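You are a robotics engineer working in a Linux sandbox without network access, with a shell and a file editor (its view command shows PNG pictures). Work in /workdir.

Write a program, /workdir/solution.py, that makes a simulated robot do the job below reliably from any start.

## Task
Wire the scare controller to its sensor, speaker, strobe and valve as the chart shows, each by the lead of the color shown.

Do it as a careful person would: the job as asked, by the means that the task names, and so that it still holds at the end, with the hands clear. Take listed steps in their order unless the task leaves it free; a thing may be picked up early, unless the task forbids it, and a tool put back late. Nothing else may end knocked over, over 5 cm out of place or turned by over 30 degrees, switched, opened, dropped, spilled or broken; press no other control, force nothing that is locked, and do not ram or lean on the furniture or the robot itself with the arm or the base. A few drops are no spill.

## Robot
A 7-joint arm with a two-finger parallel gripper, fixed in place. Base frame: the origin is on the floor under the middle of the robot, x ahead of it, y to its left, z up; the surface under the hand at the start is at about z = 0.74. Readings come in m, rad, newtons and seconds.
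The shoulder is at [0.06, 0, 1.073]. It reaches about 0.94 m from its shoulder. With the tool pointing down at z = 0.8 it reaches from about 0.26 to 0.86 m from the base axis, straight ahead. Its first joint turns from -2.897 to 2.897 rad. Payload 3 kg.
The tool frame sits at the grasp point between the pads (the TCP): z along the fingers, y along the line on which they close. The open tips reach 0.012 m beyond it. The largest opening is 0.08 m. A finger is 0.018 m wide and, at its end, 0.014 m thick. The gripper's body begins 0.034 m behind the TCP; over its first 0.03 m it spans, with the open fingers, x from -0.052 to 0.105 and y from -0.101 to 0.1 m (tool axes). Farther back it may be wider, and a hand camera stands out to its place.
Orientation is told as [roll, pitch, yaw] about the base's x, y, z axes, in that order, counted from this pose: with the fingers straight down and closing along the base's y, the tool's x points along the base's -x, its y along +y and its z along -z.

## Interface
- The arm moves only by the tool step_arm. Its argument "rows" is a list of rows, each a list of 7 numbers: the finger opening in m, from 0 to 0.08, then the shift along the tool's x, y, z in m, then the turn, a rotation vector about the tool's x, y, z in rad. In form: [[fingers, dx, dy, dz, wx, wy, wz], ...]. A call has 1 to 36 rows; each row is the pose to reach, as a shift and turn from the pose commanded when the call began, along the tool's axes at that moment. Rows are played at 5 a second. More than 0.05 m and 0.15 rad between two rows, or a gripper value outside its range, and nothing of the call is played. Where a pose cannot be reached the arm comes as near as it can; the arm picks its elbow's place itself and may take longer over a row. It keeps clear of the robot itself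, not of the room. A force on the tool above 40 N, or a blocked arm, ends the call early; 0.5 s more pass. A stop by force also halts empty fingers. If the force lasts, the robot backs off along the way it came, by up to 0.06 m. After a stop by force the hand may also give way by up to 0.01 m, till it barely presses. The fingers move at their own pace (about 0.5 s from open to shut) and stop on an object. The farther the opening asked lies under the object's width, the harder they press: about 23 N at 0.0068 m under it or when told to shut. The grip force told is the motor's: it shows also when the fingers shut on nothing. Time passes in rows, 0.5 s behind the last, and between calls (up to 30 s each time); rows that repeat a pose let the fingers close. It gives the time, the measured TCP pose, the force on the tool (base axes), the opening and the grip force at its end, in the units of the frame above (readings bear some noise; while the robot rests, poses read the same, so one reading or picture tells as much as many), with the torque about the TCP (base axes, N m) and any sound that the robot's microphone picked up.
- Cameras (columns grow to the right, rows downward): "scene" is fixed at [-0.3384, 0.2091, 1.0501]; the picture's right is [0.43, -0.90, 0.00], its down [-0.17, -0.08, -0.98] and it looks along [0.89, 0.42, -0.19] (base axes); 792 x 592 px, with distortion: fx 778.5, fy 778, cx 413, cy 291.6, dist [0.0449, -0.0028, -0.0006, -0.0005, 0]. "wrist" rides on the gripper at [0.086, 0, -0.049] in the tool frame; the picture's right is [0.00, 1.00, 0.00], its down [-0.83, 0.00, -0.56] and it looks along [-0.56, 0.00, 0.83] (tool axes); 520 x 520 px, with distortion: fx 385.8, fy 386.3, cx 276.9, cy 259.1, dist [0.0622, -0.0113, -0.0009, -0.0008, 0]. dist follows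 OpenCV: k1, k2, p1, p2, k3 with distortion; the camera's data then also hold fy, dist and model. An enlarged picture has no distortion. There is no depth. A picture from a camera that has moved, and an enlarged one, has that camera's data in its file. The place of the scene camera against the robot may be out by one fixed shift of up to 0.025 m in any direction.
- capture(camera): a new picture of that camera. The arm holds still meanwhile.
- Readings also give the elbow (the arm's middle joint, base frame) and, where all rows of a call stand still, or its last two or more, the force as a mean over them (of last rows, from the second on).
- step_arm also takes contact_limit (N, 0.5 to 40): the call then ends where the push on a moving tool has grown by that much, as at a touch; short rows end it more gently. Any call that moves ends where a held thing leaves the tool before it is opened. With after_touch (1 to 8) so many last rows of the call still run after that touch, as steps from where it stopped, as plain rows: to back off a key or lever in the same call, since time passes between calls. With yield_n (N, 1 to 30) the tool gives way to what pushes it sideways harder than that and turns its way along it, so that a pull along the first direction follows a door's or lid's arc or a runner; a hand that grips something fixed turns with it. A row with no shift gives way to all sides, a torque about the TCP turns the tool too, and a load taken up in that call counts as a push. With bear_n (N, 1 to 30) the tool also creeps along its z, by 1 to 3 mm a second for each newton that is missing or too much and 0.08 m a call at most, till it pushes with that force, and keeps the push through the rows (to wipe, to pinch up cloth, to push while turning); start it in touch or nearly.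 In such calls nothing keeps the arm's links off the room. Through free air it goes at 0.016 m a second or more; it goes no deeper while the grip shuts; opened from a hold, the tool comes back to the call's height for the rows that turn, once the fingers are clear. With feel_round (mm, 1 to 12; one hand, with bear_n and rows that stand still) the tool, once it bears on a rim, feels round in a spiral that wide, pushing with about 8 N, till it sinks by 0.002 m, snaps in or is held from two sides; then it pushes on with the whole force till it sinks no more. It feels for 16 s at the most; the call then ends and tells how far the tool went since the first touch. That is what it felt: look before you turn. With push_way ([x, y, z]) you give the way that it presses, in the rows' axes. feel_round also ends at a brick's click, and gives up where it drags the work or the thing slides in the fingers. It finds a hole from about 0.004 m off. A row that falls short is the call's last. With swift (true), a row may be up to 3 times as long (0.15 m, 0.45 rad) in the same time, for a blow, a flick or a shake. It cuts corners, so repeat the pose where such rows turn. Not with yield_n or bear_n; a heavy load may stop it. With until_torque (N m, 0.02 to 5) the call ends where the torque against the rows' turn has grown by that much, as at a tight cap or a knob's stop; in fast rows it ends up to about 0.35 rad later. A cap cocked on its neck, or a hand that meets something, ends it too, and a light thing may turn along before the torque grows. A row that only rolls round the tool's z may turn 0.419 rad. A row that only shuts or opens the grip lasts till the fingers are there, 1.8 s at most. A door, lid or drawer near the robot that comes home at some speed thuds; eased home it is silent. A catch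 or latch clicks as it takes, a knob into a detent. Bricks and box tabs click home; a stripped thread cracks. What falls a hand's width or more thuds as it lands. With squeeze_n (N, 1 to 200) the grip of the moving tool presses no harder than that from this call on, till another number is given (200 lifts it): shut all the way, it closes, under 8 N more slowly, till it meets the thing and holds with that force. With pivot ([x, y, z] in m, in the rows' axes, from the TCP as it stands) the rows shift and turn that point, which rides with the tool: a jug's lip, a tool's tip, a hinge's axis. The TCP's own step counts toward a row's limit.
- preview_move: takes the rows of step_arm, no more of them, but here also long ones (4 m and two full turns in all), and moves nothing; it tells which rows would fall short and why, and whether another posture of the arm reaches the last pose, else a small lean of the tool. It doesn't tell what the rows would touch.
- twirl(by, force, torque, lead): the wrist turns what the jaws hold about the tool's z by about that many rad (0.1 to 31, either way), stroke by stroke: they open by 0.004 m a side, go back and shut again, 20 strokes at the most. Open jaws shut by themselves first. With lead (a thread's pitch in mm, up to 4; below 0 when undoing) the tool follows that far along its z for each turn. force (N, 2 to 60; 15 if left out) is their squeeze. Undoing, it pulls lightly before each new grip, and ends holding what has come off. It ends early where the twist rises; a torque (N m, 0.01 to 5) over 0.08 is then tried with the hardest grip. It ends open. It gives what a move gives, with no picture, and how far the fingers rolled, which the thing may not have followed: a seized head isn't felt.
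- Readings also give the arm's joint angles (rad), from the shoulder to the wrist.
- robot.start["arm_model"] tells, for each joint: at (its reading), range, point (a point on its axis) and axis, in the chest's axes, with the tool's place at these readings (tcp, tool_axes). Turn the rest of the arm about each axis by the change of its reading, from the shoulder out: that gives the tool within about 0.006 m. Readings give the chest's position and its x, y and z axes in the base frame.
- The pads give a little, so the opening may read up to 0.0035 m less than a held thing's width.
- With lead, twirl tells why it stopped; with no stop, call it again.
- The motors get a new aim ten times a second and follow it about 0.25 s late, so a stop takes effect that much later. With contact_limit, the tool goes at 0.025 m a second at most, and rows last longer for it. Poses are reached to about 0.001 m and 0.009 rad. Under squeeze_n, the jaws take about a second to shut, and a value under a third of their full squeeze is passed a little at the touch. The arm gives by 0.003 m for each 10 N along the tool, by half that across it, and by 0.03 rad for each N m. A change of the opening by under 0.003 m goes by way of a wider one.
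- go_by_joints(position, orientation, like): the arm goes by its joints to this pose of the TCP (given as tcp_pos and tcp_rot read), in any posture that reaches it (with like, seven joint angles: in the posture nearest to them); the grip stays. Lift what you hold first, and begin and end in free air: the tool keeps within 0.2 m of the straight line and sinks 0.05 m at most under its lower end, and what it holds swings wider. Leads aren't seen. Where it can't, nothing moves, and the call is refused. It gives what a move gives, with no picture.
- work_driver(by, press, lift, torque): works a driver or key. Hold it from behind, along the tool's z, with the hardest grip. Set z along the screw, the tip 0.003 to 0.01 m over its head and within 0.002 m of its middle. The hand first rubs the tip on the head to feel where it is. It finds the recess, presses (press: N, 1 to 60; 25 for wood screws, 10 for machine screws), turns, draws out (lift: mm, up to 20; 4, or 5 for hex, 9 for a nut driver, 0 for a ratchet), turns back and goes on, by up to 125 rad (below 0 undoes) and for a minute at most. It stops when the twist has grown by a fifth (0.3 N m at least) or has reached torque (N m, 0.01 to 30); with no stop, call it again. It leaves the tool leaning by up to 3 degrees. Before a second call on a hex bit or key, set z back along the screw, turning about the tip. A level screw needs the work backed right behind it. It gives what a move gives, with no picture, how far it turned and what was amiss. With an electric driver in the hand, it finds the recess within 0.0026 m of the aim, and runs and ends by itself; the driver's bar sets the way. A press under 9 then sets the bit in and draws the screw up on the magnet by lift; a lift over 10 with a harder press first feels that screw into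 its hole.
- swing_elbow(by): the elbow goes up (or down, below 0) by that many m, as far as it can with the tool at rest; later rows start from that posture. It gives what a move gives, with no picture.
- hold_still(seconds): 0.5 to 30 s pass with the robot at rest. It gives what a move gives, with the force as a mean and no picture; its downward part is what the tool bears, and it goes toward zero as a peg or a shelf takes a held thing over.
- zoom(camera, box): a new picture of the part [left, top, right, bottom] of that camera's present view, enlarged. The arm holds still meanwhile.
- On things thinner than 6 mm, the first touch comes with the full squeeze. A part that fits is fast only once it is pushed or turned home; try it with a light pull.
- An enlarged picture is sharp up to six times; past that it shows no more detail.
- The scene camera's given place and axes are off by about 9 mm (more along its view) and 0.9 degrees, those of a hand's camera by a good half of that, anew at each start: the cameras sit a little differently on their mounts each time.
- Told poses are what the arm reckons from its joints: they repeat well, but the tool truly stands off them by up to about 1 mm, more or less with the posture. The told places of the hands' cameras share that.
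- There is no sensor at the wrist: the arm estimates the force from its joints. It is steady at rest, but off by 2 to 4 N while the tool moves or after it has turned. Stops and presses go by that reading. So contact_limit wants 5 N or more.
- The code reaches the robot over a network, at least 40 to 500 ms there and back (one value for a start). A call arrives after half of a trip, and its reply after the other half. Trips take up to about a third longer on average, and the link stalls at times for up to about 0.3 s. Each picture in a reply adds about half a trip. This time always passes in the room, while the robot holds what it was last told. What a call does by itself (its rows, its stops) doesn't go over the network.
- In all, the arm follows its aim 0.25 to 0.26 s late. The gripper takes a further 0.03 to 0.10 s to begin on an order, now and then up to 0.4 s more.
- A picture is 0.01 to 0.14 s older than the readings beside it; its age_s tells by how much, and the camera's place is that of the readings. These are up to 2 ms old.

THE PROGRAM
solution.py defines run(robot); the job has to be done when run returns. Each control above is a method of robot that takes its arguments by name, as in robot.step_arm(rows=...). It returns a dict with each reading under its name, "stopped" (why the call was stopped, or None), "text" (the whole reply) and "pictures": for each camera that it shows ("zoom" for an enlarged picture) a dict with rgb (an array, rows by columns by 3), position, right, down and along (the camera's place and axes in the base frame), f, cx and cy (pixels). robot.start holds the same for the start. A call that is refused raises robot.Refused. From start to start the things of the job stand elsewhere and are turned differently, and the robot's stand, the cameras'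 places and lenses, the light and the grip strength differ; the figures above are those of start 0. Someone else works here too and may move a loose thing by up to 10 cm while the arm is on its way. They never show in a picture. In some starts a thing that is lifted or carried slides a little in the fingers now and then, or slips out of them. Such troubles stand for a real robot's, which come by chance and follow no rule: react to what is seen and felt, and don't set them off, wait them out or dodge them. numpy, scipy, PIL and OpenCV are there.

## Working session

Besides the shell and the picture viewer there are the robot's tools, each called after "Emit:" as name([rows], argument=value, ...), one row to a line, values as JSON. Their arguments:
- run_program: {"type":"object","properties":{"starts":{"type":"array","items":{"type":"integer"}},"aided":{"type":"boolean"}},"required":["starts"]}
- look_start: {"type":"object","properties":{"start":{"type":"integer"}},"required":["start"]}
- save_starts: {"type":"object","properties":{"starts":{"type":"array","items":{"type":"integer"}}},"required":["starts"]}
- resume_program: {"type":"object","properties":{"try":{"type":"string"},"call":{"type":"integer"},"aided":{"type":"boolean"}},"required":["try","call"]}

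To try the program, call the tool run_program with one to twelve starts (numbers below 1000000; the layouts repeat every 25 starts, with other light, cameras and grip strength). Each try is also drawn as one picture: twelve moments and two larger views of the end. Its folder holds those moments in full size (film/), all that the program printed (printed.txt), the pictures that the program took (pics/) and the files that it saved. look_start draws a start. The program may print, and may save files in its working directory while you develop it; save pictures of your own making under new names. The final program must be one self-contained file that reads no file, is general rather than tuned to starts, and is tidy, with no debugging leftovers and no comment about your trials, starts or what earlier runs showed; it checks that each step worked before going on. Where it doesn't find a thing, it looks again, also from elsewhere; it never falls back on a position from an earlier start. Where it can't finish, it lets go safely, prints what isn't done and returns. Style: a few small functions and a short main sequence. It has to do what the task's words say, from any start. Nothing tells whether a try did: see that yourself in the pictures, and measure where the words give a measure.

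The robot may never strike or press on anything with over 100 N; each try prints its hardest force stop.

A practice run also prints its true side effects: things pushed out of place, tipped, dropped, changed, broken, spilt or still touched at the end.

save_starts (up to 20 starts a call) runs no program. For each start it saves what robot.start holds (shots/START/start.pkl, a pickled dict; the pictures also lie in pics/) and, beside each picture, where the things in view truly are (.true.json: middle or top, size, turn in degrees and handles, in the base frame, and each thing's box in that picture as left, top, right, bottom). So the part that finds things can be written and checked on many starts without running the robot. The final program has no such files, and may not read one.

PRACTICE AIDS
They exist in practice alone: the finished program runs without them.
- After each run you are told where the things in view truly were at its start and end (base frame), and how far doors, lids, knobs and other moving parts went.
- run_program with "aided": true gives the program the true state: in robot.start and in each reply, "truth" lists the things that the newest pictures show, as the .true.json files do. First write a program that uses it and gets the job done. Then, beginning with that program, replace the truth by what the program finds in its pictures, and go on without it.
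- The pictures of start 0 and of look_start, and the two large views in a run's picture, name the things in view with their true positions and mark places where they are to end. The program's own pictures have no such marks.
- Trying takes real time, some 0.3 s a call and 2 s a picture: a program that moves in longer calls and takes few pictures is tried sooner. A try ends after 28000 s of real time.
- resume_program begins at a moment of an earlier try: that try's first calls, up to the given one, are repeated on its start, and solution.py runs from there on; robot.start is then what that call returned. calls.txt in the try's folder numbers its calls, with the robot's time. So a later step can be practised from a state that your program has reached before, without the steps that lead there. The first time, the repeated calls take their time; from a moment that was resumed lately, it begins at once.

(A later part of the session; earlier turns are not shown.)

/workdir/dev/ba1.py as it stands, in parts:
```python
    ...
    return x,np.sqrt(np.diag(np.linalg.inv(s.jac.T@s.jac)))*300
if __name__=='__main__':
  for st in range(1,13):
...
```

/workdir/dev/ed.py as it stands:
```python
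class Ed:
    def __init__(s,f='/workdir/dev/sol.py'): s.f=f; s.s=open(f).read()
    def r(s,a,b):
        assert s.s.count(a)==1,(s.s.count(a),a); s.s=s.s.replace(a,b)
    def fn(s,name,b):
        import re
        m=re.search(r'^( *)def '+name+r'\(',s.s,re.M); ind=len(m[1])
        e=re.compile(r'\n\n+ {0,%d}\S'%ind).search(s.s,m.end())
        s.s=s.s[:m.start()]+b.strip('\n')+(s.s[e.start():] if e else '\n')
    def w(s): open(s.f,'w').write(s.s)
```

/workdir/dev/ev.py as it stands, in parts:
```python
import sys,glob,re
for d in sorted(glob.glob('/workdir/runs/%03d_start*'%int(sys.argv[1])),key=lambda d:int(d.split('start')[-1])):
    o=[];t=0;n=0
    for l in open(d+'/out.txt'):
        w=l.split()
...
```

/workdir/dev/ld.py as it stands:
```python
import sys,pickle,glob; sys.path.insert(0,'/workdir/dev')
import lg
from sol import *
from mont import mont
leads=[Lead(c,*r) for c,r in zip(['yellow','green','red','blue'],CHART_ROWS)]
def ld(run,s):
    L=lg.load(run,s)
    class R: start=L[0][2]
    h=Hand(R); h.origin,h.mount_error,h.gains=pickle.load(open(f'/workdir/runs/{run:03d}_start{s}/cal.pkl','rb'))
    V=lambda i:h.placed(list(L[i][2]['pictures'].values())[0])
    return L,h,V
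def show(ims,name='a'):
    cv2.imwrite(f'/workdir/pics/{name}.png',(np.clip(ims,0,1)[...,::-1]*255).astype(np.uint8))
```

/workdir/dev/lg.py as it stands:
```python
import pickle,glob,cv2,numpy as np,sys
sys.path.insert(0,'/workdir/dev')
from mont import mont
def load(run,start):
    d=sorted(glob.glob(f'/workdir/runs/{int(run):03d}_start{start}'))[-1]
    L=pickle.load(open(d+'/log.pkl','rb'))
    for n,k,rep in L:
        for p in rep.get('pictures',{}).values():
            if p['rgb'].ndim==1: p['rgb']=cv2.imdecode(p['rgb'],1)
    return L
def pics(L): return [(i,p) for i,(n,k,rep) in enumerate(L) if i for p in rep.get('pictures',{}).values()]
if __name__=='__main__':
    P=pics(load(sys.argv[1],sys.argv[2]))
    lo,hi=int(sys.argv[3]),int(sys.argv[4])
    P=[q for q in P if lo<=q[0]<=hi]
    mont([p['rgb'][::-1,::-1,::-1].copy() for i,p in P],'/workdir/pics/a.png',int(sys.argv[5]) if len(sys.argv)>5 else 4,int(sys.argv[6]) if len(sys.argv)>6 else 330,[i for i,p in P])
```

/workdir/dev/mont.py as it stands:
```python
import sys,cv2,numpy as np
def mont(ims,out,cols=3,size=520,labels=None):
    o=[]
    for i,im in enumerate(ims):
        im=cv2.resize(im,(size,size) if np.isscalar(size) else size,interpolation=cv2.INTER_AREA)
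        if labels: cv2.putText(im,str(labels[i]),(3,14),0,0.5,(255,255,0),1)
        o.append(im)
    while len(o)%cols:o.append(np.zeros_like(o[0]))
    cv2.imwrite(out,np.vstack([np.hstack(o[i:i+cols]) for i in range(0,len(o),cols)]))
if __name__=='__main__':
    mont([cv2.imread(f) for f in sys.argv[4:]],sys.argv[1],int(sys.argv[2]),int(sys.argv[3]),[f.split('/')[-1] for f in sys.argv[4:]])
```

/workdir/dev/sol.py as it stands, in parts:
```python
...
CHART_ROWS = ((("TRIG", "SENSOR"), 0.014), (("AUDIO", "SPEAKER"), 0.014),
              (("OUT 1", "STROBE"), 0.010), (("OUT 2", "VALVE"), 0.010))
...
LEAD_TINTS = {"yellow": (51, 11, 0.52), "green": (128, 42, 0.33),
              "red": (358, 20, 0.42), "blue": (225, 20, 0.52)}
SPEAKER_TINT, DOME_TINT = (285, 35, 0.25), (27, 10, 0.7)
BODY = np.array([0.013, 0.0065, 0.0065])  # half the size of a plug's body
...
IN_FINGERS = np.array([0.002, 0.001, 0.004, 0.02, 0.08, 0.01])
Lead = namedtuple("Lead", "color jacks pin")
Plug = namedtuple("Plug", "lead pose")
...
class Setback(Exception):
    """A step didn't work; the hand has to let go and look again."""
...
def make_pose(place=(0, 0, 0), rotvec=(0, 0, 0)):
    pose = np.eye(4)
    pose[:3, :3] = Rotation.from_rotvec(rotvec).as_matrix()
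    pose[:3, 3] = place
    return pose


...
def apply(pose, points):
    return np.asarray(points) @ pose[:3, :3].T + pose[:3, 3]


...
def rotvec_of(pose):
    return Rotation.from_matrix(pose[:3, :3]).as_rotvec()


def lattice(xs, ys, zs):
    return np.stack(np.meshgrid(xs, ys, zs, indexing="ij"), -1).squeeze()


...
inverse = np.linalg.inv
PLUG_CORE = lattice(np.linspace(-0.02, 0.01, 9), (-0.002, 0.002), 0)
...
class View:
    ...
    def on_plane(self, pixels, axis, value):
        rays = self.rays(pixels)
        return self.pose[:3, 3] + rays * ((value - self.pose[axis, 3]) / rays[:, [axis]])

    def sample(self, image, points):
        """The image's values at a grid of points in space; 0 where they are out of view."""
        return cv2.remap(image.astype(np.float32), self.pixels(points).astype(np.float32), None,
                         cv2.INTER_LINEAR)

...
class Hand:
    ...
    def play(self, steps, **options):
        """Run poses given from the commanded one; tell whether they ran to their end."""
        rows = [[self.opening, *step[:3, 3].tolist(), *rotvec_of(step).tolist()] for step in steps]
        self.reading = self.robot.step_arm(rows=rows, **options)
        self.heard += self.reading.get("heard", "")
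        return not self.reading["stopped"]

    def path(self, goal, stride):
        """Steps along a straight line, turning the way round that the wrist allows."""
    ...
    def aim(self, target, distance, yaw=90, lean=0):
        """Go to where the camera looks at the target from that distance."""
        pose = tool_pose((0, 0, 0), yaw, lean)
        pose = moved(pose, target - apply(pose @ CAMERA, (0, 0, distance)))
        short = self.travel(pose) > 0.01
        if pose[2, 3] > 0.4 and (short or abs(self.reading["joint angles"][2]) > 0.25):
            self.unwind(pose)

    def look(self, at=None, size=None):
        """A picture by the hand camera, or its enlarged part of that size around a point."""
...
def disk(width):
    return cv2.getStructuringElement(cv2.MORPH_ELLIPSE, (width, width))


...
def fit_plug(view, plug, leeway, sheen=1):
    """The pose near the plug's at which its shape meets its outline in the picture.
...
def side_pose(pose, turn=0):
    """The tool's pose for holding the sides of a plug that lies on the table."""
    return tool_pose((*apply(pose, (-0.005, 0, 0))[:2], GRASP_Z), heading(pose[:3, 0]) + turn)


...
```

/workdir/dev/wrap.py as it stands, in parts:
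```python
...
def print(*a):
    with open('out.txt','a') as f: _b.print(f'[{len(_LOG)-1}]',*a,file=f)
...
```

```bash
cd /workdir/dev && python3 - <<'E'
from ed import *
e=Ed()
e.fn('read_chart','''
def read_chart(hand):
    """The leads, by the order of the colored bars on the chart behind the boxes."""
    hand.opening = 0.08
    for x, distance in ((0, 0.55), (0.08, 0.48), (-0.08, 0.48)):
        hand.aim((x, 0.22, 0.13), distance, lean=25)
        view, bars = hand.look(), []
        for color, tint in LEAD_TINTS.items():
            mask = cv2.morphologyEx(view.mask(tint, 1.4), cv2.MORPH_CLOSE, np.ones((1, 25)))
            for outline in cv2.findContours(mask, cv2.RETR_EXTERNAL, cv2.CHAIN_APPROX_NONE)[0]:
                points = view.on_plane(outline, 1, 0.22)
                length, _, height = np.ptp(points, axis=0)
                if length > max(0.11, 1.8 * height) and points[:, 2].min() > -0.15:
                    bars.append((points[:, 2].mean(), color))
        colors = [color for _, color in sorted(bars, reverse=True)]
        if sorted(colors) == sorted(LEAD_TINTS):
            return [Lead(color, *row) for color, row in zip(colors, CHART_ROWS)]
    raise Setback("the chart can't be read")
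''')
e.w()
E
cat > held.py <<'E'
# collect held-plug pictures: (run,start,call,color,jack,view,handpose,pushok,fit text)
from ld import *
import re,glob,os
def collect(run):
    out=[]
    for d in sorted(glob.glob('/workdir/runs/%03d_start*'%run)):
        s=int(d.split('start')[-1]); 
        if not os.path.exists(d+'/cal.pkl'): continue
        L,h,V=ld(run,s)
        lines=open(d+'/out.txt').read().split('\n')
        ch=[(int(l[1:l.index(']')]),l.split()) for l in lines if 'CHOOSE' in l]
        for i,(n,k,r) in enumerate(L):
            if n=='zoom' and L[i-1][0]=='step_arm' and L[i-1][1]['rows'][0][0]==0:
                c=[w for j,w in ch if j<i][-1]
                h.reading=L[i-1][2]
                nxt=[l for l in lines if l.startswith('[') and int(l[1:l.index(']')])>=i and ('PUSH' in l or 'Setback' in l)]
                out.append(dict(run=run,s=s,i=i,color=c[2],jack=re.search(r'cost \S+ (.*) \[',' '.join(c))[1],view=V(i),pose=h.pose,res=nxt[0] if nxt else ''))
    return out
if __name__=='__main__':
    import sys
    for run in sys.argv[1:]:
        o=collect(int(run)); 
        for q in o: q['view'].rgb=q['view'].rgb.astype(np.float16); q['view'].hsv=None
        pickle.dump(o,open(f'/workdir/dev/held{int(run)}.pkl','wb')); print(len(o))
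def get(*runs):
    o=[]
    for run in runs: o+=pickle.load(open(f'/workdir/dev/held{run}.pkl','rb'))
    for q in o:
        v=q['view']; v.rgb=v.rgb.astype(np.float32); v.hsv=cv2.cvtColor(cv2.GaussianBlur(v.rgb,(0,0),.8),cv2.COLOR_RGB2HSV)
    return o
E
python3 held.py 13; cat > t1.py <<'E'
from held import *
o=get(13)
sel=[q for q in o if q['color']=='green'][:30]
mont([np.ascontiguousarray((np.clip(q['view'].rgb,0,1)*255).astype(np.uint8)[::-1,::-1,::-1]) for q in sel],'/workdir/pics/a.png',7,220,['%d:%d %s %s'%(q['s'],q['i'],q['jack'][:3],'T' if 'True' in q['res'] else 'F') for q in sel])
E
python3 t1.py
```

```text
85
```

View /workdir/pics/a.png

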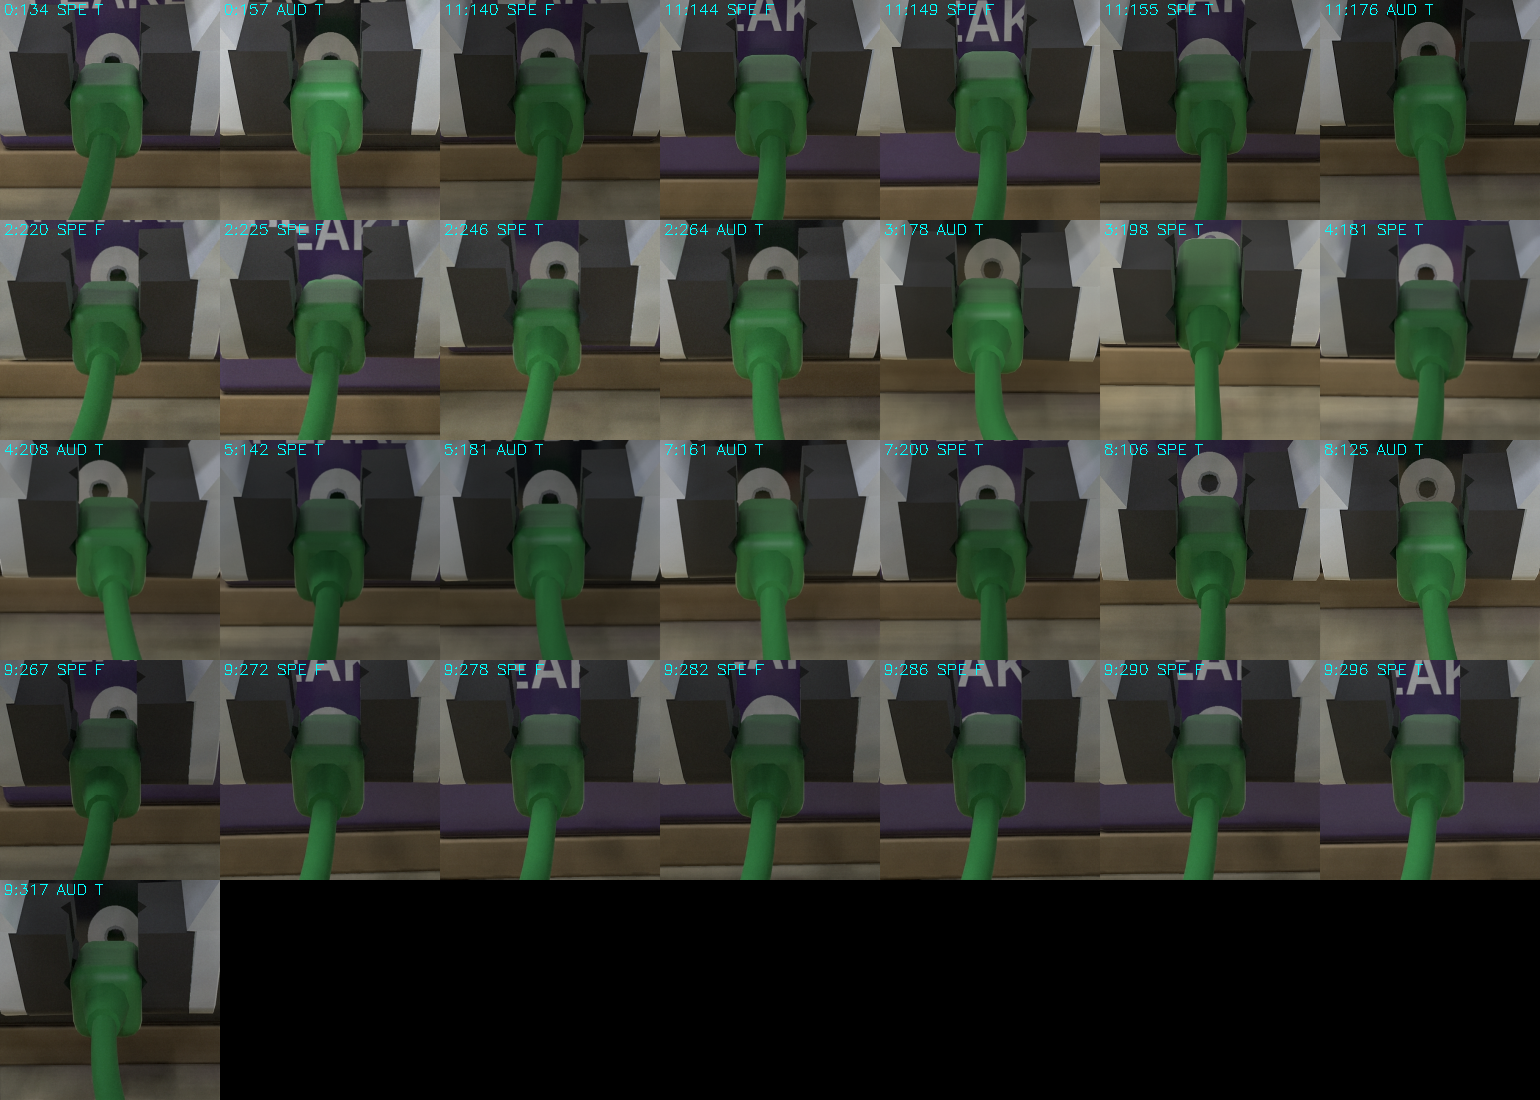

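```bash
cd /workdir/dev && cat > t1.py <<'E'
from held import *
from multiprocessing import Pool
o=get(13)
nom=inverse(side_pose(np.eye(4)))@make_pose((0,0,BODY[2]))
def f(k):
    q=o[k]; lead=[l for l in leads if l.color==q['color']][0]; s=''
    for sh in (1.8,2.4,3.2,4.5):
        try:
            r=fit_plug(q['view'],Plug(lead,q['pose']@nom),IN_FINGERS,sh); d=inverse(q['pose']@nom)@r.pose
            tip=apply(d,(.013+lead.pin,0,0))
            s+=' | x%5.1f p%5.1f tz%5.1f'%(d[0,3]*1000,np.degrees(rotvec_of(d))[1],tip[2]*1000)
        except Setback: s+=' |        fail          '
    return '%-6s %-7s %2d:%3d %s'%(q['color'],q['jack'],q['s'],q['i'],'T' if 'True' in q['res'] else 'F')+s
cv2.setNumThreads(0)
print('\n'.join(sorted(map(f,range(len(o))))))
E
python3 t1.py
```

```text
blue   OUT 2    0:281 F |        fail           |        fail           |        fail           |        fail          
blue   OUT 2    0:301 T | x -0.8 p  7.0 tz  0.1 | x -1.7 p  6.5 tz  0.7 | x -2.6 p  7.0 tz  0.8 | x -2.6 p  6.8 tz  0.9
blue   OUT 2    2:143 T | x  1.0 p  1.7 tz -3.5 | x  0.2 p  2.0 tz -3.3 | x -0.9 p  2.7 tz -3.2 | x -0.9 p  2.7 tz -3.2
blue   OUT 2    3:143 T | x  4.8 p  6.0 tz -6.3 | x  5.1 p  6.1 tz -6.3 | x  4.0 p  6.4 tz -6.1 | x  3.9 p  6.3 tz -6.0
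blue   OUT 2    4:256 T | x  2.5 p -0.3 tz -7.1 | x  1.6 p -0.0 tz -6.9 | x  1.8 p  0.0 tz -7.0 | x  2.3 p -0.4 tz -7.0
blue   OUT 2    5:264 T | x  1.2 p  1.5 tz -3.0 | x  0.3 p  1.8 tz -2.8 | x  0.2 p  1.8 tz -2.8 | x  1.2 p  1.4 tz -2.9
blue   OUT 2    7:142 T | x  1.4 p  0.9 tz -3.3 | x  1.3 p  0.9 tz -3.2 | x  1.3 p  0.8 tz -3.2 | x  1.5 p  0.7 tz -3.2
blue   OUT 2    8:221 T | x  0.1 p  2.7 tz -1.3 | x  1.0 p  2.3 tz -1.5 | x  1.0 p  2.1 tz -1.4 | x  0.1 p  2.5 tz -1.2
blue   OUT 2    9:206 T | x  1.4 p -0.0 tz -2.3 | x  2.0 p -0.2 tz -2.4 | x  2.0 p -0.3 tz -2.4 | x  2.0 p -0.3 tz -2.4
blue   OUT 2   11:254 T | x -0.7 p  1.9 tz -1.6 | x -1.0 p  2.2 tz -1.6 | x -0.7 p  1.8 tz -1.5 | x -0.6 p  1.7 tz -1.5
blue   VALVE    0:260 T | x -0.2 p  1.6 tz -1.3 | x -0.5 p  1.4 tz -1.1 | x -0.3 p  1.3 tz -1.1 | x -0.3 p  1.2 tz -1.0
blue   VALVE    2:123 T | x  1.8 p  2.1 tz -0.9 | x  0.8 p  2.7 tz -0.7 | x  1.7 p  1.9 tz -0.6 | x  1.0 p  2.6 tz -0.7
blue   VALVE    3:123 T | x  1.1 p  0.8 tz -0.5 | x  0.3 p  1.2 tz -0.4 | x  0.2 p  1.2 tz -0.3 | x  0.2 p  1.2 tz -0.3
blue   VALVE    4:233 T | x  0.9 p  0.5 tz -0.6 | x  0.0 p  0.8 tz -0.4 | x  0.4 p  0.6 tz -0.4 | x  0.0 p  0.6 tz -0.3
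blue   VALVE    5:242 T | x  2.9 p  0.3 tz -3.1 | x  2.0 p  0.5 tz -2.9 | x  2.3 p  0.3 tz -2.8 | x  2.3 p  0.0 tz -2.7
blue   VALVE    7:122 T | x  0.9 p  1.7 tz -0.3 | x -0.0 p  2.0 tz -0.1 | x  0.9 p  1.5 tz -0.2 | x  0.0 p  1.9 tz -0.0
blue   VALVE    8:185 T | x  1.2 p  2.4 tz -1.0 | x  0.2 p  2.9 tz -0.9 | x  0.2 p  2.7 tz -0.8 | x  0.2 p  2.7 tz -0.8
blue   VALVE    9:166 T | x  1.5 p  1.0 tz -0.8 | x  1.6 p  0.9 tz -0.8 | x  1.5 p  1.0 tz -0.7 | x  1.8 p  0.7 tz -0.7
blue   VALVE   11:235 T | x  1.7 p -0.0 tz  0.0 | x  1.7 p -0.2 tz  0.2 | x  1.7 p -0.2 tz  0.1 | x  0.8 p  0.4 tz  0.2
green  AUDIO    0:157 T | x  0.6 p  0.7 tz -0.5 | x  0.6 p  0.5 tz -0.4 | x  0.6 p  0.5 tz -0.3 | x  0.6 p  0.5 tz -0.3
green  AUDIO    2:264 T | x  1.0 p -0.5 tz -0.0 | x  1.0 p -0.5 tz -0.0 | x  1.0 p -0.6 tz  0.0 | x  1.1 p -0.7 tz  0.0
green  AUDIO    3:178 T | x -1.0 p  4.3 tz -0.8 | x -0.1 p  3.9 tz -0.9 | x -0.1 p  3.9 tz -0.9 | x -0.1 p  3.9 tz -0.9
green  AUDIO    4:208 T | x  1.1 p -0.4 tz  0.0 | x  1.1 p -0.5 tz  0.1 | x  1.1 p -0.5 tz  0.2 | x  1.1 p -0.5 tz  0.2
green  AUDIO    5:181 T | x  1.0 p  0.8 tz -0.2 | x  1.8 p  0.0 tz  0.0 | x  1.8 p -0.0 tz  0.0 | x  1.8 p -0.0 tz  0.0
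green  AUDIO    7:161 T | x  3.0 p -1.8 tz -0.4 | x  3.0 p -1.9 tz -0.4 | x  3.0 p -2.0 tz -0.3 | x  3.0 p -2.0 tz -0.3
green  AUDIO    8:125 T | x  1.8 p  0.9 tz -1.5 | x  2.4 p  0.3 tz -1.5 | x  2.4 p  0.3 tz -1.4 | x  2.4 p  0.3 tz -1.4
green  AUDIO    9:317 T | x  1.6 p  0.9 tz -1.0 | x  1.6 p  0.8 tz -1.0 | x  1.6 p  0.7 tz -0.9 | x  1.6 p  0.7 tz -0.9
green  AUDIO   11:176 T | x  1.8 p -0.5 tz -1.8 | x  1.8 p -0.7 tz -1.7 | x  1.8 p -0.7 tz -1.7 | x  1.8 p -0.7 tz -1.7
green  SPEAKER  0:134 T | x -0.1 p  1.4 tz -0.9 | x -0.0 p  1.0 tz -0.7 | x  0.5 p  0.6 tz -0.6 | x -0.0 p  0.8 tz -0.6
green  SPEAKER  2:220 F | x  2.1 p  8.2 tz -4.8 | x  2.7 p  2.0 tz -1.0 | x  2.7 p  1.9 tz -1.0 | x  2.7 p  1.8 tz -0.9
green  SPEAKER  2:225 F |        fail           | x  1.7 p  2.4 tz -1.2 | x  1.7 p  2.4 tz -1.1 | x  2.6 p  1.9 tz -1.1
green  SPEAKER  2:246 T | x  4.1 p -0.2 tz -3.4 | x  4.4 p -0.6 tz -3.3 | x  4.1 p -0.4 tz -3.3 | x  4.1 p -0.4 tz -3.3
green  SPEAKER  3:198 T | x  6.8 p -8.5 tz  5.3 | x  5.9 p -8.1 tz  5.4 | x  5.9 p -8.3 tz  5.6 | x  5.9 p -8.5 tz  5.6
green  SPEAKER  4:181 T | x  1.1 p  0.7 tz -0.9 | x  1.1 p  0.6 tz -0.9 | x  1.1 p  0.5 tz -0.8 | x  1.2 p  0.5 tz -0.8
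green  SPEAKER  5:142 T | x  2.3 p -4.1 tz  2.4 | x  2.3 p -4.3 tz  2.5 | x  2.3 p -4.3 tz  2.5 | x  2.3 p -4.3 tz  2.5
green  SPEAKER  7:200 T | x  2.5 p -0.3 tz  0.1 | x  2.5 p -0.5 tz  0.3 | x  2.5 p -0.5 tz  0.3 | x  2.5 p -0.5 tz  0.3
green  SPEAKER  8:106 T | x  2.6 p -1.2 tz  0.1 | x  2.6 p -1.3 tz  0.2 | x  2.6 p -1.3 tz  0.2 | x  2.6 p -1.2 tz  0.2
green  SPEAKER  9:267 F |        fail           | x  2.4 p -1.3 tz -1.7 | x  2.4 p -1.3 tz -1.7 | x  2.4 p -1.3 tz -1.7
green  SPEAKER  9:272 F | x  1.0 p  4.5 tz -5.1 | x  1.9 p -0.7 tz -2.2 | x  1.8 p -0.7 tz -2.2 | x  1.9 p -0.7 tz -2.2
green  SPEAKER  9:278 F | x  1.1 p  5.3 tz -5.6 | x  1.8 p -0.7 tz -2.0 | x  1.8 p -0.8 tz -2.0 | x  1.8 p -0.8 tz -2.0
green  SPEAKER  9:282 F | x  2.1 p  6.3 tz -6.4 | x  2.5 p -1.1 tz -1.9 | x  2.5 p -1.1 tz -1.8 | x  2.5 p -1.1 tz -1.8
green  SPEAKER  9:286 F | x  1.0 p  4.9 tz -5.3 | x  2.3 p -0.9 tz -2.1 | x  2.4 p -1.0 tz -2.1 | x  2.5 p -1.0 tz -2.1
green  SPEAKER  9:290 F | x  1.1 p  5.2 tz -5.4 | x  1.9 p -0.7 tz -1.9 | x  1.6 p -0.7 tz -1.8 | x  2.4 p -1.1 tz -1.9
green  SPEAKER  9:296 T | x  1.0 p  4.6 tz -5.1 | x  1.8 p -0.7 tz -2.0 | x  1.8 p -0.7 tz -2.0 | x  1.8 p -0.7 tz -2.0
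green  SPEAKER 11:140 F | x  3.1 p  7.3 tz -4.6 | x  3.5 p -0.7 tz  0.3 | x  4.0 p -0.9 tz  0.3 | x  4.0 p -0.9 tz  0.3
green  SPEAKER 11:144 F | x  2.1 p  7.8 tz -5.2 | x  2.8 p -0.2 tz -0.4 | x  2.8 p -0.2 tz -0.4 | x  2.8 p -0.2 tz -0.4
green  SPEAKER 11:149 F | x  1.9 p  5.8 tz -3.8 | x  3.4 p -0.7 tz -0.2 | x  3.4 p -0.7 tz -0.2 | x  3.4 p -0.7 tz -0.2
green  SPEAKER 11:155 T | x  2.8 p -0.1 tz -0.3 | x  2.9 p -0.2 tz -0.2 | x  3.4 p -0.7 tz -0.2 | x  3.4 p -0.7 tz -0.2
red    OUT 1    0:239 T | x  0.6 p -3.0 tz -1.5 | x  0.5 p -3.0 tz -1.5 | x  0.4 p -3.0 tz -1.4 | x  0.4 p -3.0 tz -1.4
red    OUT 1    2:162 T | x -0.3 p  7.5 tz -0.7 | x -0.2 p  7.6 tz -0.7 | x -0.3 p  7.5 tz -0.6 | x -0.3 p  7.4 tz -0.6
red    OUT 1    3:277 T | x -0.6 p  1.1 tz  0.3 | x -1.3 p  1.7 tz  0.3 | x -0.6 p  1.1 tz  0.3 | x -0.6 p  1.1 tz  0.3
red    OUT 1    4:333 T | x -1.2 p  1.9 tz -0.0 | x -1.1 p  1.6 tz  0.0 | x -1.2 p  1.7 tz  0.1 | x -1.0 p  1.5 tz  0.1
red    OUT 1    5:305 T | x  2.1 p  1.2 tz -0.8 | x  2.1 p  1.2 tz -0.8 | x  2.9 p  0.5 tz -0.7 | x  2.7 p  0.4 tz -0.6
red    OUT 1    7:302 T | x  0.9 p  1.9 tz -0.5 | x -0.0 p  2.3 tz -0.3 | x -0.1 p  2.1 tz -0.2 | x -0.1 p  2.1 tz -0.2
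red    OUT 1    8:259 T | x  0.1 p  2.4 tz -1.2 | x  1.1 p  1.8 tz -1.3 | x  1.1 p  1.8 tz -1.2 | x  1.1 p  1.8 tz -1.2
red    OUT 1    9:247 T | x  1.2 p  0.7 tz -2.7 | x  1.6 p  0.2 tz -2.7 | x  1.6 p  0.1 tz -2.6 | x  1.6 p  0.1 tz -2.6
red    OUT 1   11:311 T | x  1.2 p  1.5 tz  0.9 | x  0.4 p  1.9 tz  1.0 | x  0.4 p  1.8 tz  1.0 | x  1.1 p  1.3 tz  1.1
red    STROBE   0:220 T | x -0.7 p  3.8 tz  3.5 | x -0.9 p  3.8 tz  3.5 | x -1.0 p  4.0 tz  3.6 | x -0.8 p  3.5 tz  3.7
red    STROBE   2:201 T | x  1.2 p -2.1 tz  1.1 | x  1.1 p -2.0 tz  1.1 | x  1.0 p -1.9 tz  1.1 | x -0.8 p -1.0 tz  1.3
red    STROBE   4:313 T | x  0.1 p  1.4 tz -1.4 | x  0.1 p  1.4 tz -1.3 | x  0.1 p  1.4 tz -1.3 | x -0.4 p  1.7 tz -1.3
red    STROBE   5:284 T | x  0.1 p  1.8 tz -0.5 | x  0.1 p  1.7 tz -0.4 | x  0.1 p  1.6 tz -0.4 | x  0.1 p  1.6 tz -0.4
red    STROBE   7:282 F | x -0.9 p -4.9 tz  4.0 | x -0.9 p -4.9 tz  4.0 | x -1.6 p -4.6 tz  4.1 | x -0.9 p -5.1 tz  4.1
red    STROBE   7:324 T | x -1.4 p  0.5 tz  1.1 | x -1.8 p  0.7 tz  1.2 | x -1.9 p  0.6 tz  1.3 | x -1.8 p  0.5 tz  1.3
red    STROBE   8:240 T | x  0.1 p  2.8 tz -1.2 | x  0.9 p  2.4 tz -1.3 | x  0.0 p  2.8 tz -1.2 | x  0.0 p  2.8 tz -1.2
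red    STROBE   9:225 T | x  0.0 p  0.7 tz  1.1 | x  0.0 p  0.6 tz  1.2 | x  0.1 p  0.4 tz  1.2 | x  0.2 p  0.4 tz  1.3
red    STROBE  11:290 T | x -0.0 p  0.8 tz  0.7 | x -0.9 p  1.1 tz  0.9 | x -0.0 p  0.5 tz  0.8 | x -0.0 p  0.5 tz  0.8
yellow SENSOR   0:180 T | x  0.1 p  8.9 tz -2.1 | x  0.1 p  8.9 tz -2.0 | x -0.8 p  8.8 tz -1.8 | x  0.1 p  8.8 tz -1.9
yellow SENSOR   2:285 T | x  0.8 p  0.4 tz  1.0 | x  0.6 p  0.6 tz  1.0 | x  0.6 p  0.4 tz  1.1 | x -0.8 p  1.0 tz  1.3
yellow SENSOR   3:219 T | x -1.8 p  0.6 tz  0.3 | x -0.9 p -0.0 tz  0.3 | x -2.0 p -7.8 tz  5.6 | x -1.9 p -7.6 tz  5.6
yellow SENSOR   4:275 T | x  0.0 p  0.5 tz  0.9 | x -0.1 p  0.3 tz  1.1 | x -0.8 p  0.7 tz  1.1 | x -0.8 p  0.5 tz  1.2
yellow SENSOR   5:200 T | x  0.2 p  0.7 tz  0.6 | x  0.1 p  0.6 tz  0.7 | x  0.1 p  0.4 tz  0.8 | x  0.0 p  0.3 tz  0.9
yellow SENSOR   7:222 T | x  1.3 p  5.8 tz -1.8 | x  0.7 p  6.2 tz -1.7 | x  0.7 p  6.0 tz -1.5 | x  0.7 p  6.0 tz -1.6
yellow SENSOR   8:145 T | x  1.1 p  1.8 tz -1.3 | x  0.2 p  2.2 tz -1.1 | x -0.6 p  2.6 tz -1.0 | x  0.9 p  1.6 tz -1.0
yellow SENSOR   9:147 T | x  4.8 p  6.6 tz -5.0 | x  4.9 p  6.3 tz -4.8 | x  4.9 p  6.1 tz -4.7 | x  4.9 p  6.2 tz -4.7
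yellow SENSOR  11:195 T | x  2.6 p -0.8 tz -2.1 | x  2.6 p -1.0 tz -2.0 | x  2.5 p -0.7 tz -2.0 | x  1.9 p -0.5 tz -2.0
yellow TRIG     0:200 T | x  0.1 p  1.3 tz -2.6 | x  0.1 p  1.3 tz -2.6 | x  0.1 p  1.1 tz -2.5 | x  0.1 p  1.1 tz -2.5
yellow TRIG     2:305 T | x  2.3 p  0.8 tz -0.9 | x  1.6 p  1.1 tz -0.8 | x  0.7 p  1.6 tz -0.7 | x  1.4 p  1.1 tz -0.7
yellow TRIG     3:258 T | x  1.4 p -2.7 tz  0.6 | x  0.4 p -2.3 tz  0.7 | x  0.4 p -2.5 tz  0.9 |        fail          
yellow TRIG     4:294 T | x -0.9 p  1.8 tz  0.0 | x -1.0 p  1.5 tz  0.2 | x -0.9 p  1.5 tz  0.2 | x -0.9 p  1.5 tz  0.3
yellow TRIG     5:222 T | x  2.7 p  0.4 tz -4.0 | x  2.7 p  0.3 tz -3.9 | x  2.1 p  0.5 tz -3.8 | x  2.9 p  0.0 tz -3.8
yellow TRIG     7:243 F | x -7.6 p  2.4 tz  3.0 | x -7.7 p  2.3 tz  3.0 | x -7.7 p  2.2 tz  3.1 | x -7.6 p  2.1 tz  3.1
yellow TRIG     7:263 T | x -1.8 p  0.8 tz  1.6 | x -2.3 p -0.0 tz  2.2 | x -1.8 p  0.4 tz  1.8 | x -2.0 p -4.7 tz  5.1
yellow TRIG     8:166 T | x  1.8 p  0.4 tz -3.1 | x  0.8 p  0.8 tz -2.9 | x  0.9 p  0.6 tz -2.8 | x  0.8 p  0.6 tz -2.7
yellow TRIG     9:126 T | x -0.4 p  1.4 tz -0.5 | x -0.4 p  1.3 tz -0.4 | x -0.4 p  1.2 tz -0.4 | x -0.4 p  1.0 tz -0.2
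yellow TRIG    11:216 T | x  2.1 p  2.0 tz -3.4 | x  2.1 p  2.0 tz -3.3 | x  2.1 p  1.9 tz -3.2 | x  2.1 p  1.8 tz -3.2
```

```bash
cd /workdir/dev && cat > t1.py <<'E'
from held import *
o=get(13)
sel=[q for q in o if (q['s'],q['i']) in ((0,281),(0,301),(3,143),(4,256),(7,243),(7,282))]
ims=[]
for q in sel:
    v=q['view']; far=np.arange(len(v.rgb))[:, None] > len(v.rgb) * 0.49
    m=v.mask(LEAD_TINTS[q['color']],np.where(far,1.8,1))
    e=cv2.morphologyEx(m,cv2.MORPH_GRADIENT,disk(3))>0
    a=v.rgb.copy()*1.6; b=a.copy(); b[e]=(1,0,1)
    ims.append(cv2.resize(np.vstack([a[::-1,::-1],b[::-1,::-1]]),(300,600)))
    if q['i']==281:
        for r in range(250,520,12): print(r,np.round(v.hsv[r,260]*[1,100,100]))
show(np.hstack(ims))
E
python3 t1.py
```

```text
250 [222.  72.  61.]
262 [222.  73.  60.]
274 [221.  75.  71.]
286 [221.  73.  63.]
298 [222.  73.  63.]
310 [221.  74.  60.]
322 [222.  73.  60.]
334 [224.  65.  60.]
346 [223.  64.  61.]
358 [223.  66.  61.]
370 [224.  55.  60.]
382 [226.  34.  66.]
394 [225.  38.  70.]
406 [225.  38.  68.]
418 [19.  1. 68.]
430 [13.  2. 69.]
442 [227.  33.  20.]
454 [222.  46.  19.]
466 [223.  44.  21.]
478 [226.  44.  19.]
490 [226.  35.  20.]
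502 [232.  18.  20.]
514 [243.  10.  21.]
```

View /workdir/pics/a.png

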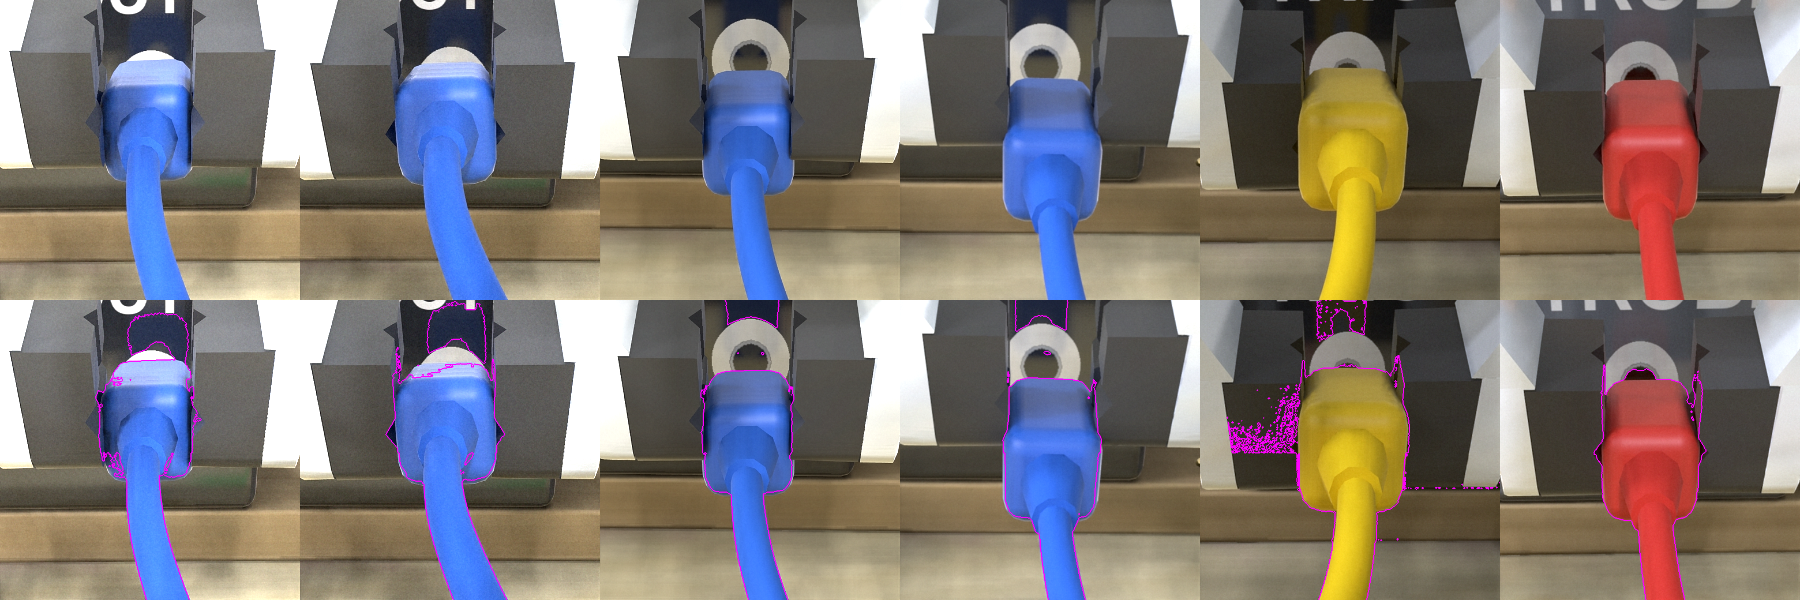

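```bash
cd /workdir/dev && python3 - <<'E'
from ed import *
e=Ed()
e.r('''SPEAKER_TINT, DOME_TINT''','''# How much paler a held plug's back and its top may look; the top mirrors what is behind it.
SHEENS = {"yellow": (1, 1.8), "green": (1.3, 3.3), "red": (1, 2.2), "blue": (1.5, 2.6)}
SPEAKER_TINT, DOME_TINT''')
e.r('''    far_half = np.arange(len(view.rgb))[:, None] > len(view.rgb) * 0.49
    mask = view.mask(LEAD_TINTS[plug.lead.color], np.where(far_half, sheen, 1))''','''    near_half = np.arange(len(view.rgb))[:, None] < len(view.rgb) * 0.49
    mask = view.mask(LEAD_TINTS[plug.lead.color], np.where(near_half, *sheen))''')
e.r('''def fit_plug(view, plug, leeway, sheen=1):
    """The pose near the plug's at which its shape meets its outline in the picture.

    sheen tells how much paler its top may look, as it does at a grazing angle.
    """''','''def fit_plug(view, plug, leeway, sheen=(1, 1)):
    """The pose near the plug's at which its shape meets its outline in the picture."""''')
e.r('''        held = inverse(hand.pose) @ fit_plug(view, Plug(lead, hand.pose @ held), IN_FINGERS, 1.8).pose
''','''        seen = fit_plug(view, Plug(lead, hand.pose @ held), IN_FINGERS, SHEENS[lead.color])
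        held = inverse(hand.pose) @ seen.pose
''')
e.w()
E
python3 held.py 12; cat > t1.py <<'E'
from held import *
import sol
o=get(13,12)
nom=inverse(side_pose(np.eye(4)))@make_pose((0,0,BODY[2]))
_ls=sol.least_squares; last=[0]
def ls(*a,**k):
    r=_ls(*a,**k); last[0]=(abs(r.fun[:-6])<.7).mean(); return r
sol.least_squares=ls
def f(k):
    q=o[k]; lead=[l for l in leads if l.color==q['color']][0]; s=''; t=[]
    for sh in ((1,1.8),SHEENS[lead.color]):
        try:
            r=fit_plug(q['view'],Plug(lead,q['pose']@nom),IN_FINGERS,sh); d=inverse(q['pose']@nom)@r.pose
            tip=apply(d,(.013+lead.pin,0,0)); t.append(tip[2])
            s+=' | x%5.1f p%5.1f tz%5.1f in%.2f'%(d[0,3]*1000,np.degrees(rotvec_of(d))[1],tip[2]*1000,last[0])
        except Setback: s+=' |        fail    in%.2f      '%last[0]; t.append(np.random.rand())
    return '%-6s %-7s %d %2d:%3d %s'%(q['color'],q['jack'],q['run'],q['s'],q['i'],'T' if 'True' in q['res'] else 'F')+s if abs(t[0]-t[1])>.0005 or last[0]<.62 else ''
print('\n'.join(sorted(x for x in map(f,range(len(o))) if x)))
E
python3 t1.py
```

```text
Traceback (most recent call last):
  File "/workdir/dev/held.py", line 22, in <module>
    o=collect(int(run));
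  File "/workdir/dev/held.py", line 17, in collect
    out.append(dict(run=run,s=s,i=i,color=c[2],jack=re.search(r'cost \S+ (.*) \[',' '.join(c))[1],view=V(i),pose=h.pose,res=nxt[0] if nxt else ''))
                                                    ~~~~~~~~~~~~~~~~~~~~~~~~~~~~~~~~~~~~~~~~~~^^^
TypeError: 'NoneType' object is not subscriptable
Traceback (most recent call last):
  File "/workdir/dev/t1.py", line 3, in <module>
    o=get(13,12)
  File "/workdir/dev/held.py", line 27, in get
    for run in runs: o+=pickle.load(open(f'/workdir/dev/held{run}.pkl','rb'))
                                    ~~~~^^^^^^^^^^^^^^^^^^^^^^^^^^^^^^^^^^^^
FileNotFoundError: [Errno 2] No such file or directory: '/workdir/dev/held12.pkl'
```

```bash
cd /workdir/dev && sed -i "s/re.search(r'cost \\\\S+ (.\*) \\\\\[',' '.join(c))\[1\]/re.search(r'cost \\\\S+ ([^[]*)',' '.join(c))[1].strip()/" held.py && grep -n "cost" held.py | cut -c1-160; python3 held.py 12; python3 t1.py
```

```text
17:                out.append(dict(run=run,s=s,i=i,color=c[2],jack=re.search(r'cost \S+ ([^[]*)',' '.join(c))[1].strip(),view=V(i),pose=h.pose,res=nxt[0] if nxt
50
blue   OUT 2   12  3:219 T | x  3.9 p  9.5 tz -5.4 in0.68 | x  1.2 p  9.7 tz -4.7 in0.83
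blue   OUT 2   12 11:342 T | x -1.3 p  6.8 tz -1.3 in0.76 | x -2.1 p  6.0 tz -0.8 in0.79
blue   OUT 2   13  0:281 F |        fail    in0.45       | x  1.9 p  4.6 tz -0.8 in0.58
blue   OUT 2   13  0:301 T | x -0.8 p  7.0 tz  0.1 in0.59 | x -1.8 p  5.6 tz  0.9 in0.65
blue   VALVE   12  3:198 T | x  1.1 p  1.6 tz -1.1 in0.69 | x -0.8 p  1.6 tz -0.5 in0.81
blue   VALVE   13  2:123 T | x  1.8 p  2.1 tz -0.9 in0.53 | x  0.7 p  1.9 tz -0.5 in0.61
blue   VALVE   13  3:123 T | x  1.1 p  0.8 tz -0.5 in0.83 | x -0.8 p  0.7 tz -0.0 in0.80
blue   VALVE   13  9:166 T | x  1.5 p  1.0 tz -0.8 in0.64 | x -0.2 p  0.4 tz -0.3 in0.73
green  AUDIO   12  3:260 F |        fail    in0.45       |        fail    in0.46      
green  SPEAKER 12 11:361 T | x  2.5 p 10.1 tz -8.9 in0.67 | x  2.9 p  0.6 tz -3.0 in0.91
green  SPEAKER 13  2:220 F | x  2.1 p  8.2 tz -4.8 in0.56 | x  1.7 p  2.5 tz -1.0 in0.85
green  SPEAKER 13  2:225 F |        fail    in0.44       | x  1.7 p  2.5 tz -1.1 in0.85
green  SPEAKER 13  9:267 F |        fail    in0.48       | x  1.3 p -0.5 tz -1.7 in0.78
green  SPEAKER 13  9:272 F | x  1.0 p  4.5 tz -5.1 in0.60 | x  1.1 p -0.3 tz -2.2 in0.85
green  SPEAKER 13  9:278 F | x  1.1 p  5.3 tz -5.6 in0.57 | x  1.3 p -0.6 tz -2.0 in0.88
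green  SPEAKER 13  9:282 F | x  2.1 p  6.3 tz -6.4 in0.53 | x  1.8 p -0.7 tz -1.8 in0.86
green  SPEAKER 13  9:286 F | x  1.0 p  4.9 tz -5.3 in0.57 | x  1.6 p -0.6 tz -2.1 in0.85
green  SPEAKER 13  9:290 F | x  1.1 p  5.2 tz -5.4 in0.55 | x  1.6 p -0.8 tz -1.8 in0.89
green  SPEAKER 13  9:296 T | x  1.0 p  4.6 tz -5.1 in0.63 | x  1.6 p -0.8 tz -1.9 in0.90
green  SPEAKER 13 11:140 F | x  3.1 p  7.3 tz -4.6 in0.65 | x  2.9 p -0.4 tz  0.4 in0.85
green  SPEAKER 13 11:144 F | x  2.1 p  7.8 tz -5.2 in0.55 | x  2.7 p -0.1 tz -0.4 in0.91
green  SPEAKER 13 11:149 F | x  1.9 p  5.8 tz -3.8 in0.58 | x  1.7 p  0.3 tz -0.2 in0.89
red    OUT 1   12  1:158 F | x -1.0 p -0.8 tz  2.1 in0.58 | x -1.1 p  2.5 tz  0.3 in0.62
red    OUT 1   12  1:174 F | x -2.0 p  1.5 tz  1.0 in0.63 | x -1.3 p -2.8 tz  3.1 in0.56
red    OUT 1   12 12:210 T | x  1.5 p  0.2 tz  0.3 in0.72 | x  0.3 p -3.4 tz  2.9 in0.58
red    STROBE  12  1:138 T | x  0.6 p -0.2 tz  0.8 in0.55 | x  0.4 p -0.5 tz  1.0 in0.59
red    STROBE  13  7:282 F | x -0.9 p -4.9 tz  4.0 in0.63 | x -0.9 p -4.9 tz  4.0 in0.61
yellow TRIG    12  3:136 T | x -0.0 p  7.6 tz -1.1 in0.55 | x -0.0 p  7.6 tz -1.1 in0.55
yellow TRIG    12 11:161 T | x  1.2 p  4.1 tz  1.9 in0.57 | x  1.2 p  4.1 tz  1.9 in0.57
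yellow TRIG    13  7:263 T | x -1.8 p  0.8 tz  1.6 in0.59 | x -1.8 p  0.8 tz  1.6 in0.59
```

```bash
cd /workdir/dev && cat > t2.py <<'E'
from held import *
o=get(13,12)
sel=[q for q in o if (q['run'],q['s'],q['i']) in ((12,1,158),(12,1,174),(12,12,210),(12,1,138),(12,3,260),(12,3,136))]
ims=[]
for q in sel:
    v=q['view']; far=np.arange(len(v.rgb))[:, None] > len(v.rgb) * 0.49
    m=v.mask(LEAD_TINTS[q['color']],np.where(far,1.8,1))
    e=cv2.morphologyEx(m,cv2.MORPH_GRADIENT,disk(3))>0
    a=v.rgb.copy()*1.4; b=a.copy(); b[e]=(0,1,1)
    ims.append(cv2.resize(np.vstack([a[::-1,::-1],b[::-1,::-1]]),(260,520)))
show(np.hstack(ims))
# least saturation of top face along the centre column
import collections
for c in ('red','yellow','blue','green'):
    vals=[]
    for q in o:
        if q['color']==c and 'True' in q['res']:
            lead=[l for l in leads if l.color==c][0]
            nom=inverse(side_pose(np.eye(4)))@make_pose((0,0,BODY[2]))
            try: r=fit_plug(q['view'],Plug(lead,q['pose']@nom),IN_FINGERS,(SHEENS[c][0],1.8) if c=='red' else SHEENS[c])
            except Setback: continue
            p=q['view'].sample(q['view'].hsv,apply(r.pose,lattice(np.linspace(-.008,.005,8),np.linspace(-.003,.003,5),.0065)))
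            b=q['view'].sample(q['view'].hsv,apply(r.pose,PLUG_CORE))
            vals.append((np.percentile(p[...,1],10),np.percentile(p[...,2],10)/np.median(b[...,2])))
    vals=np.array(vals); print(c,np.round(np.sort(vals[:,0])[:8],2),np.round(np.sort(vals[:,1])[:8],2))
E
python3 t2.py
```

```text
red [0.28 0.33 0.35 0.35 0.37 0.38 0.38 0.38] [0.72 0.76 0.76 0.76 0.76 0.77 0.78 0.78]
yellow [0.25 0.31 0.35 0.38 0.38 0.4  0.4  0.41] [0.66 0.66 0.71 0.72 0.72 0.75 0.76 0.76]
blue [0.14 0.25 0.26 0.27 0.29 0.31 0.33 0.33] [0.62 0.66 0.67 0.68 0.69 0.69 0.72 0.74]
green [0.15 0.16 0.18 0.19 0.2  0.2  0.2  0.21] [0.74 0.76 0.78 0.78 0.78 0.8  0.81 0.83]
```

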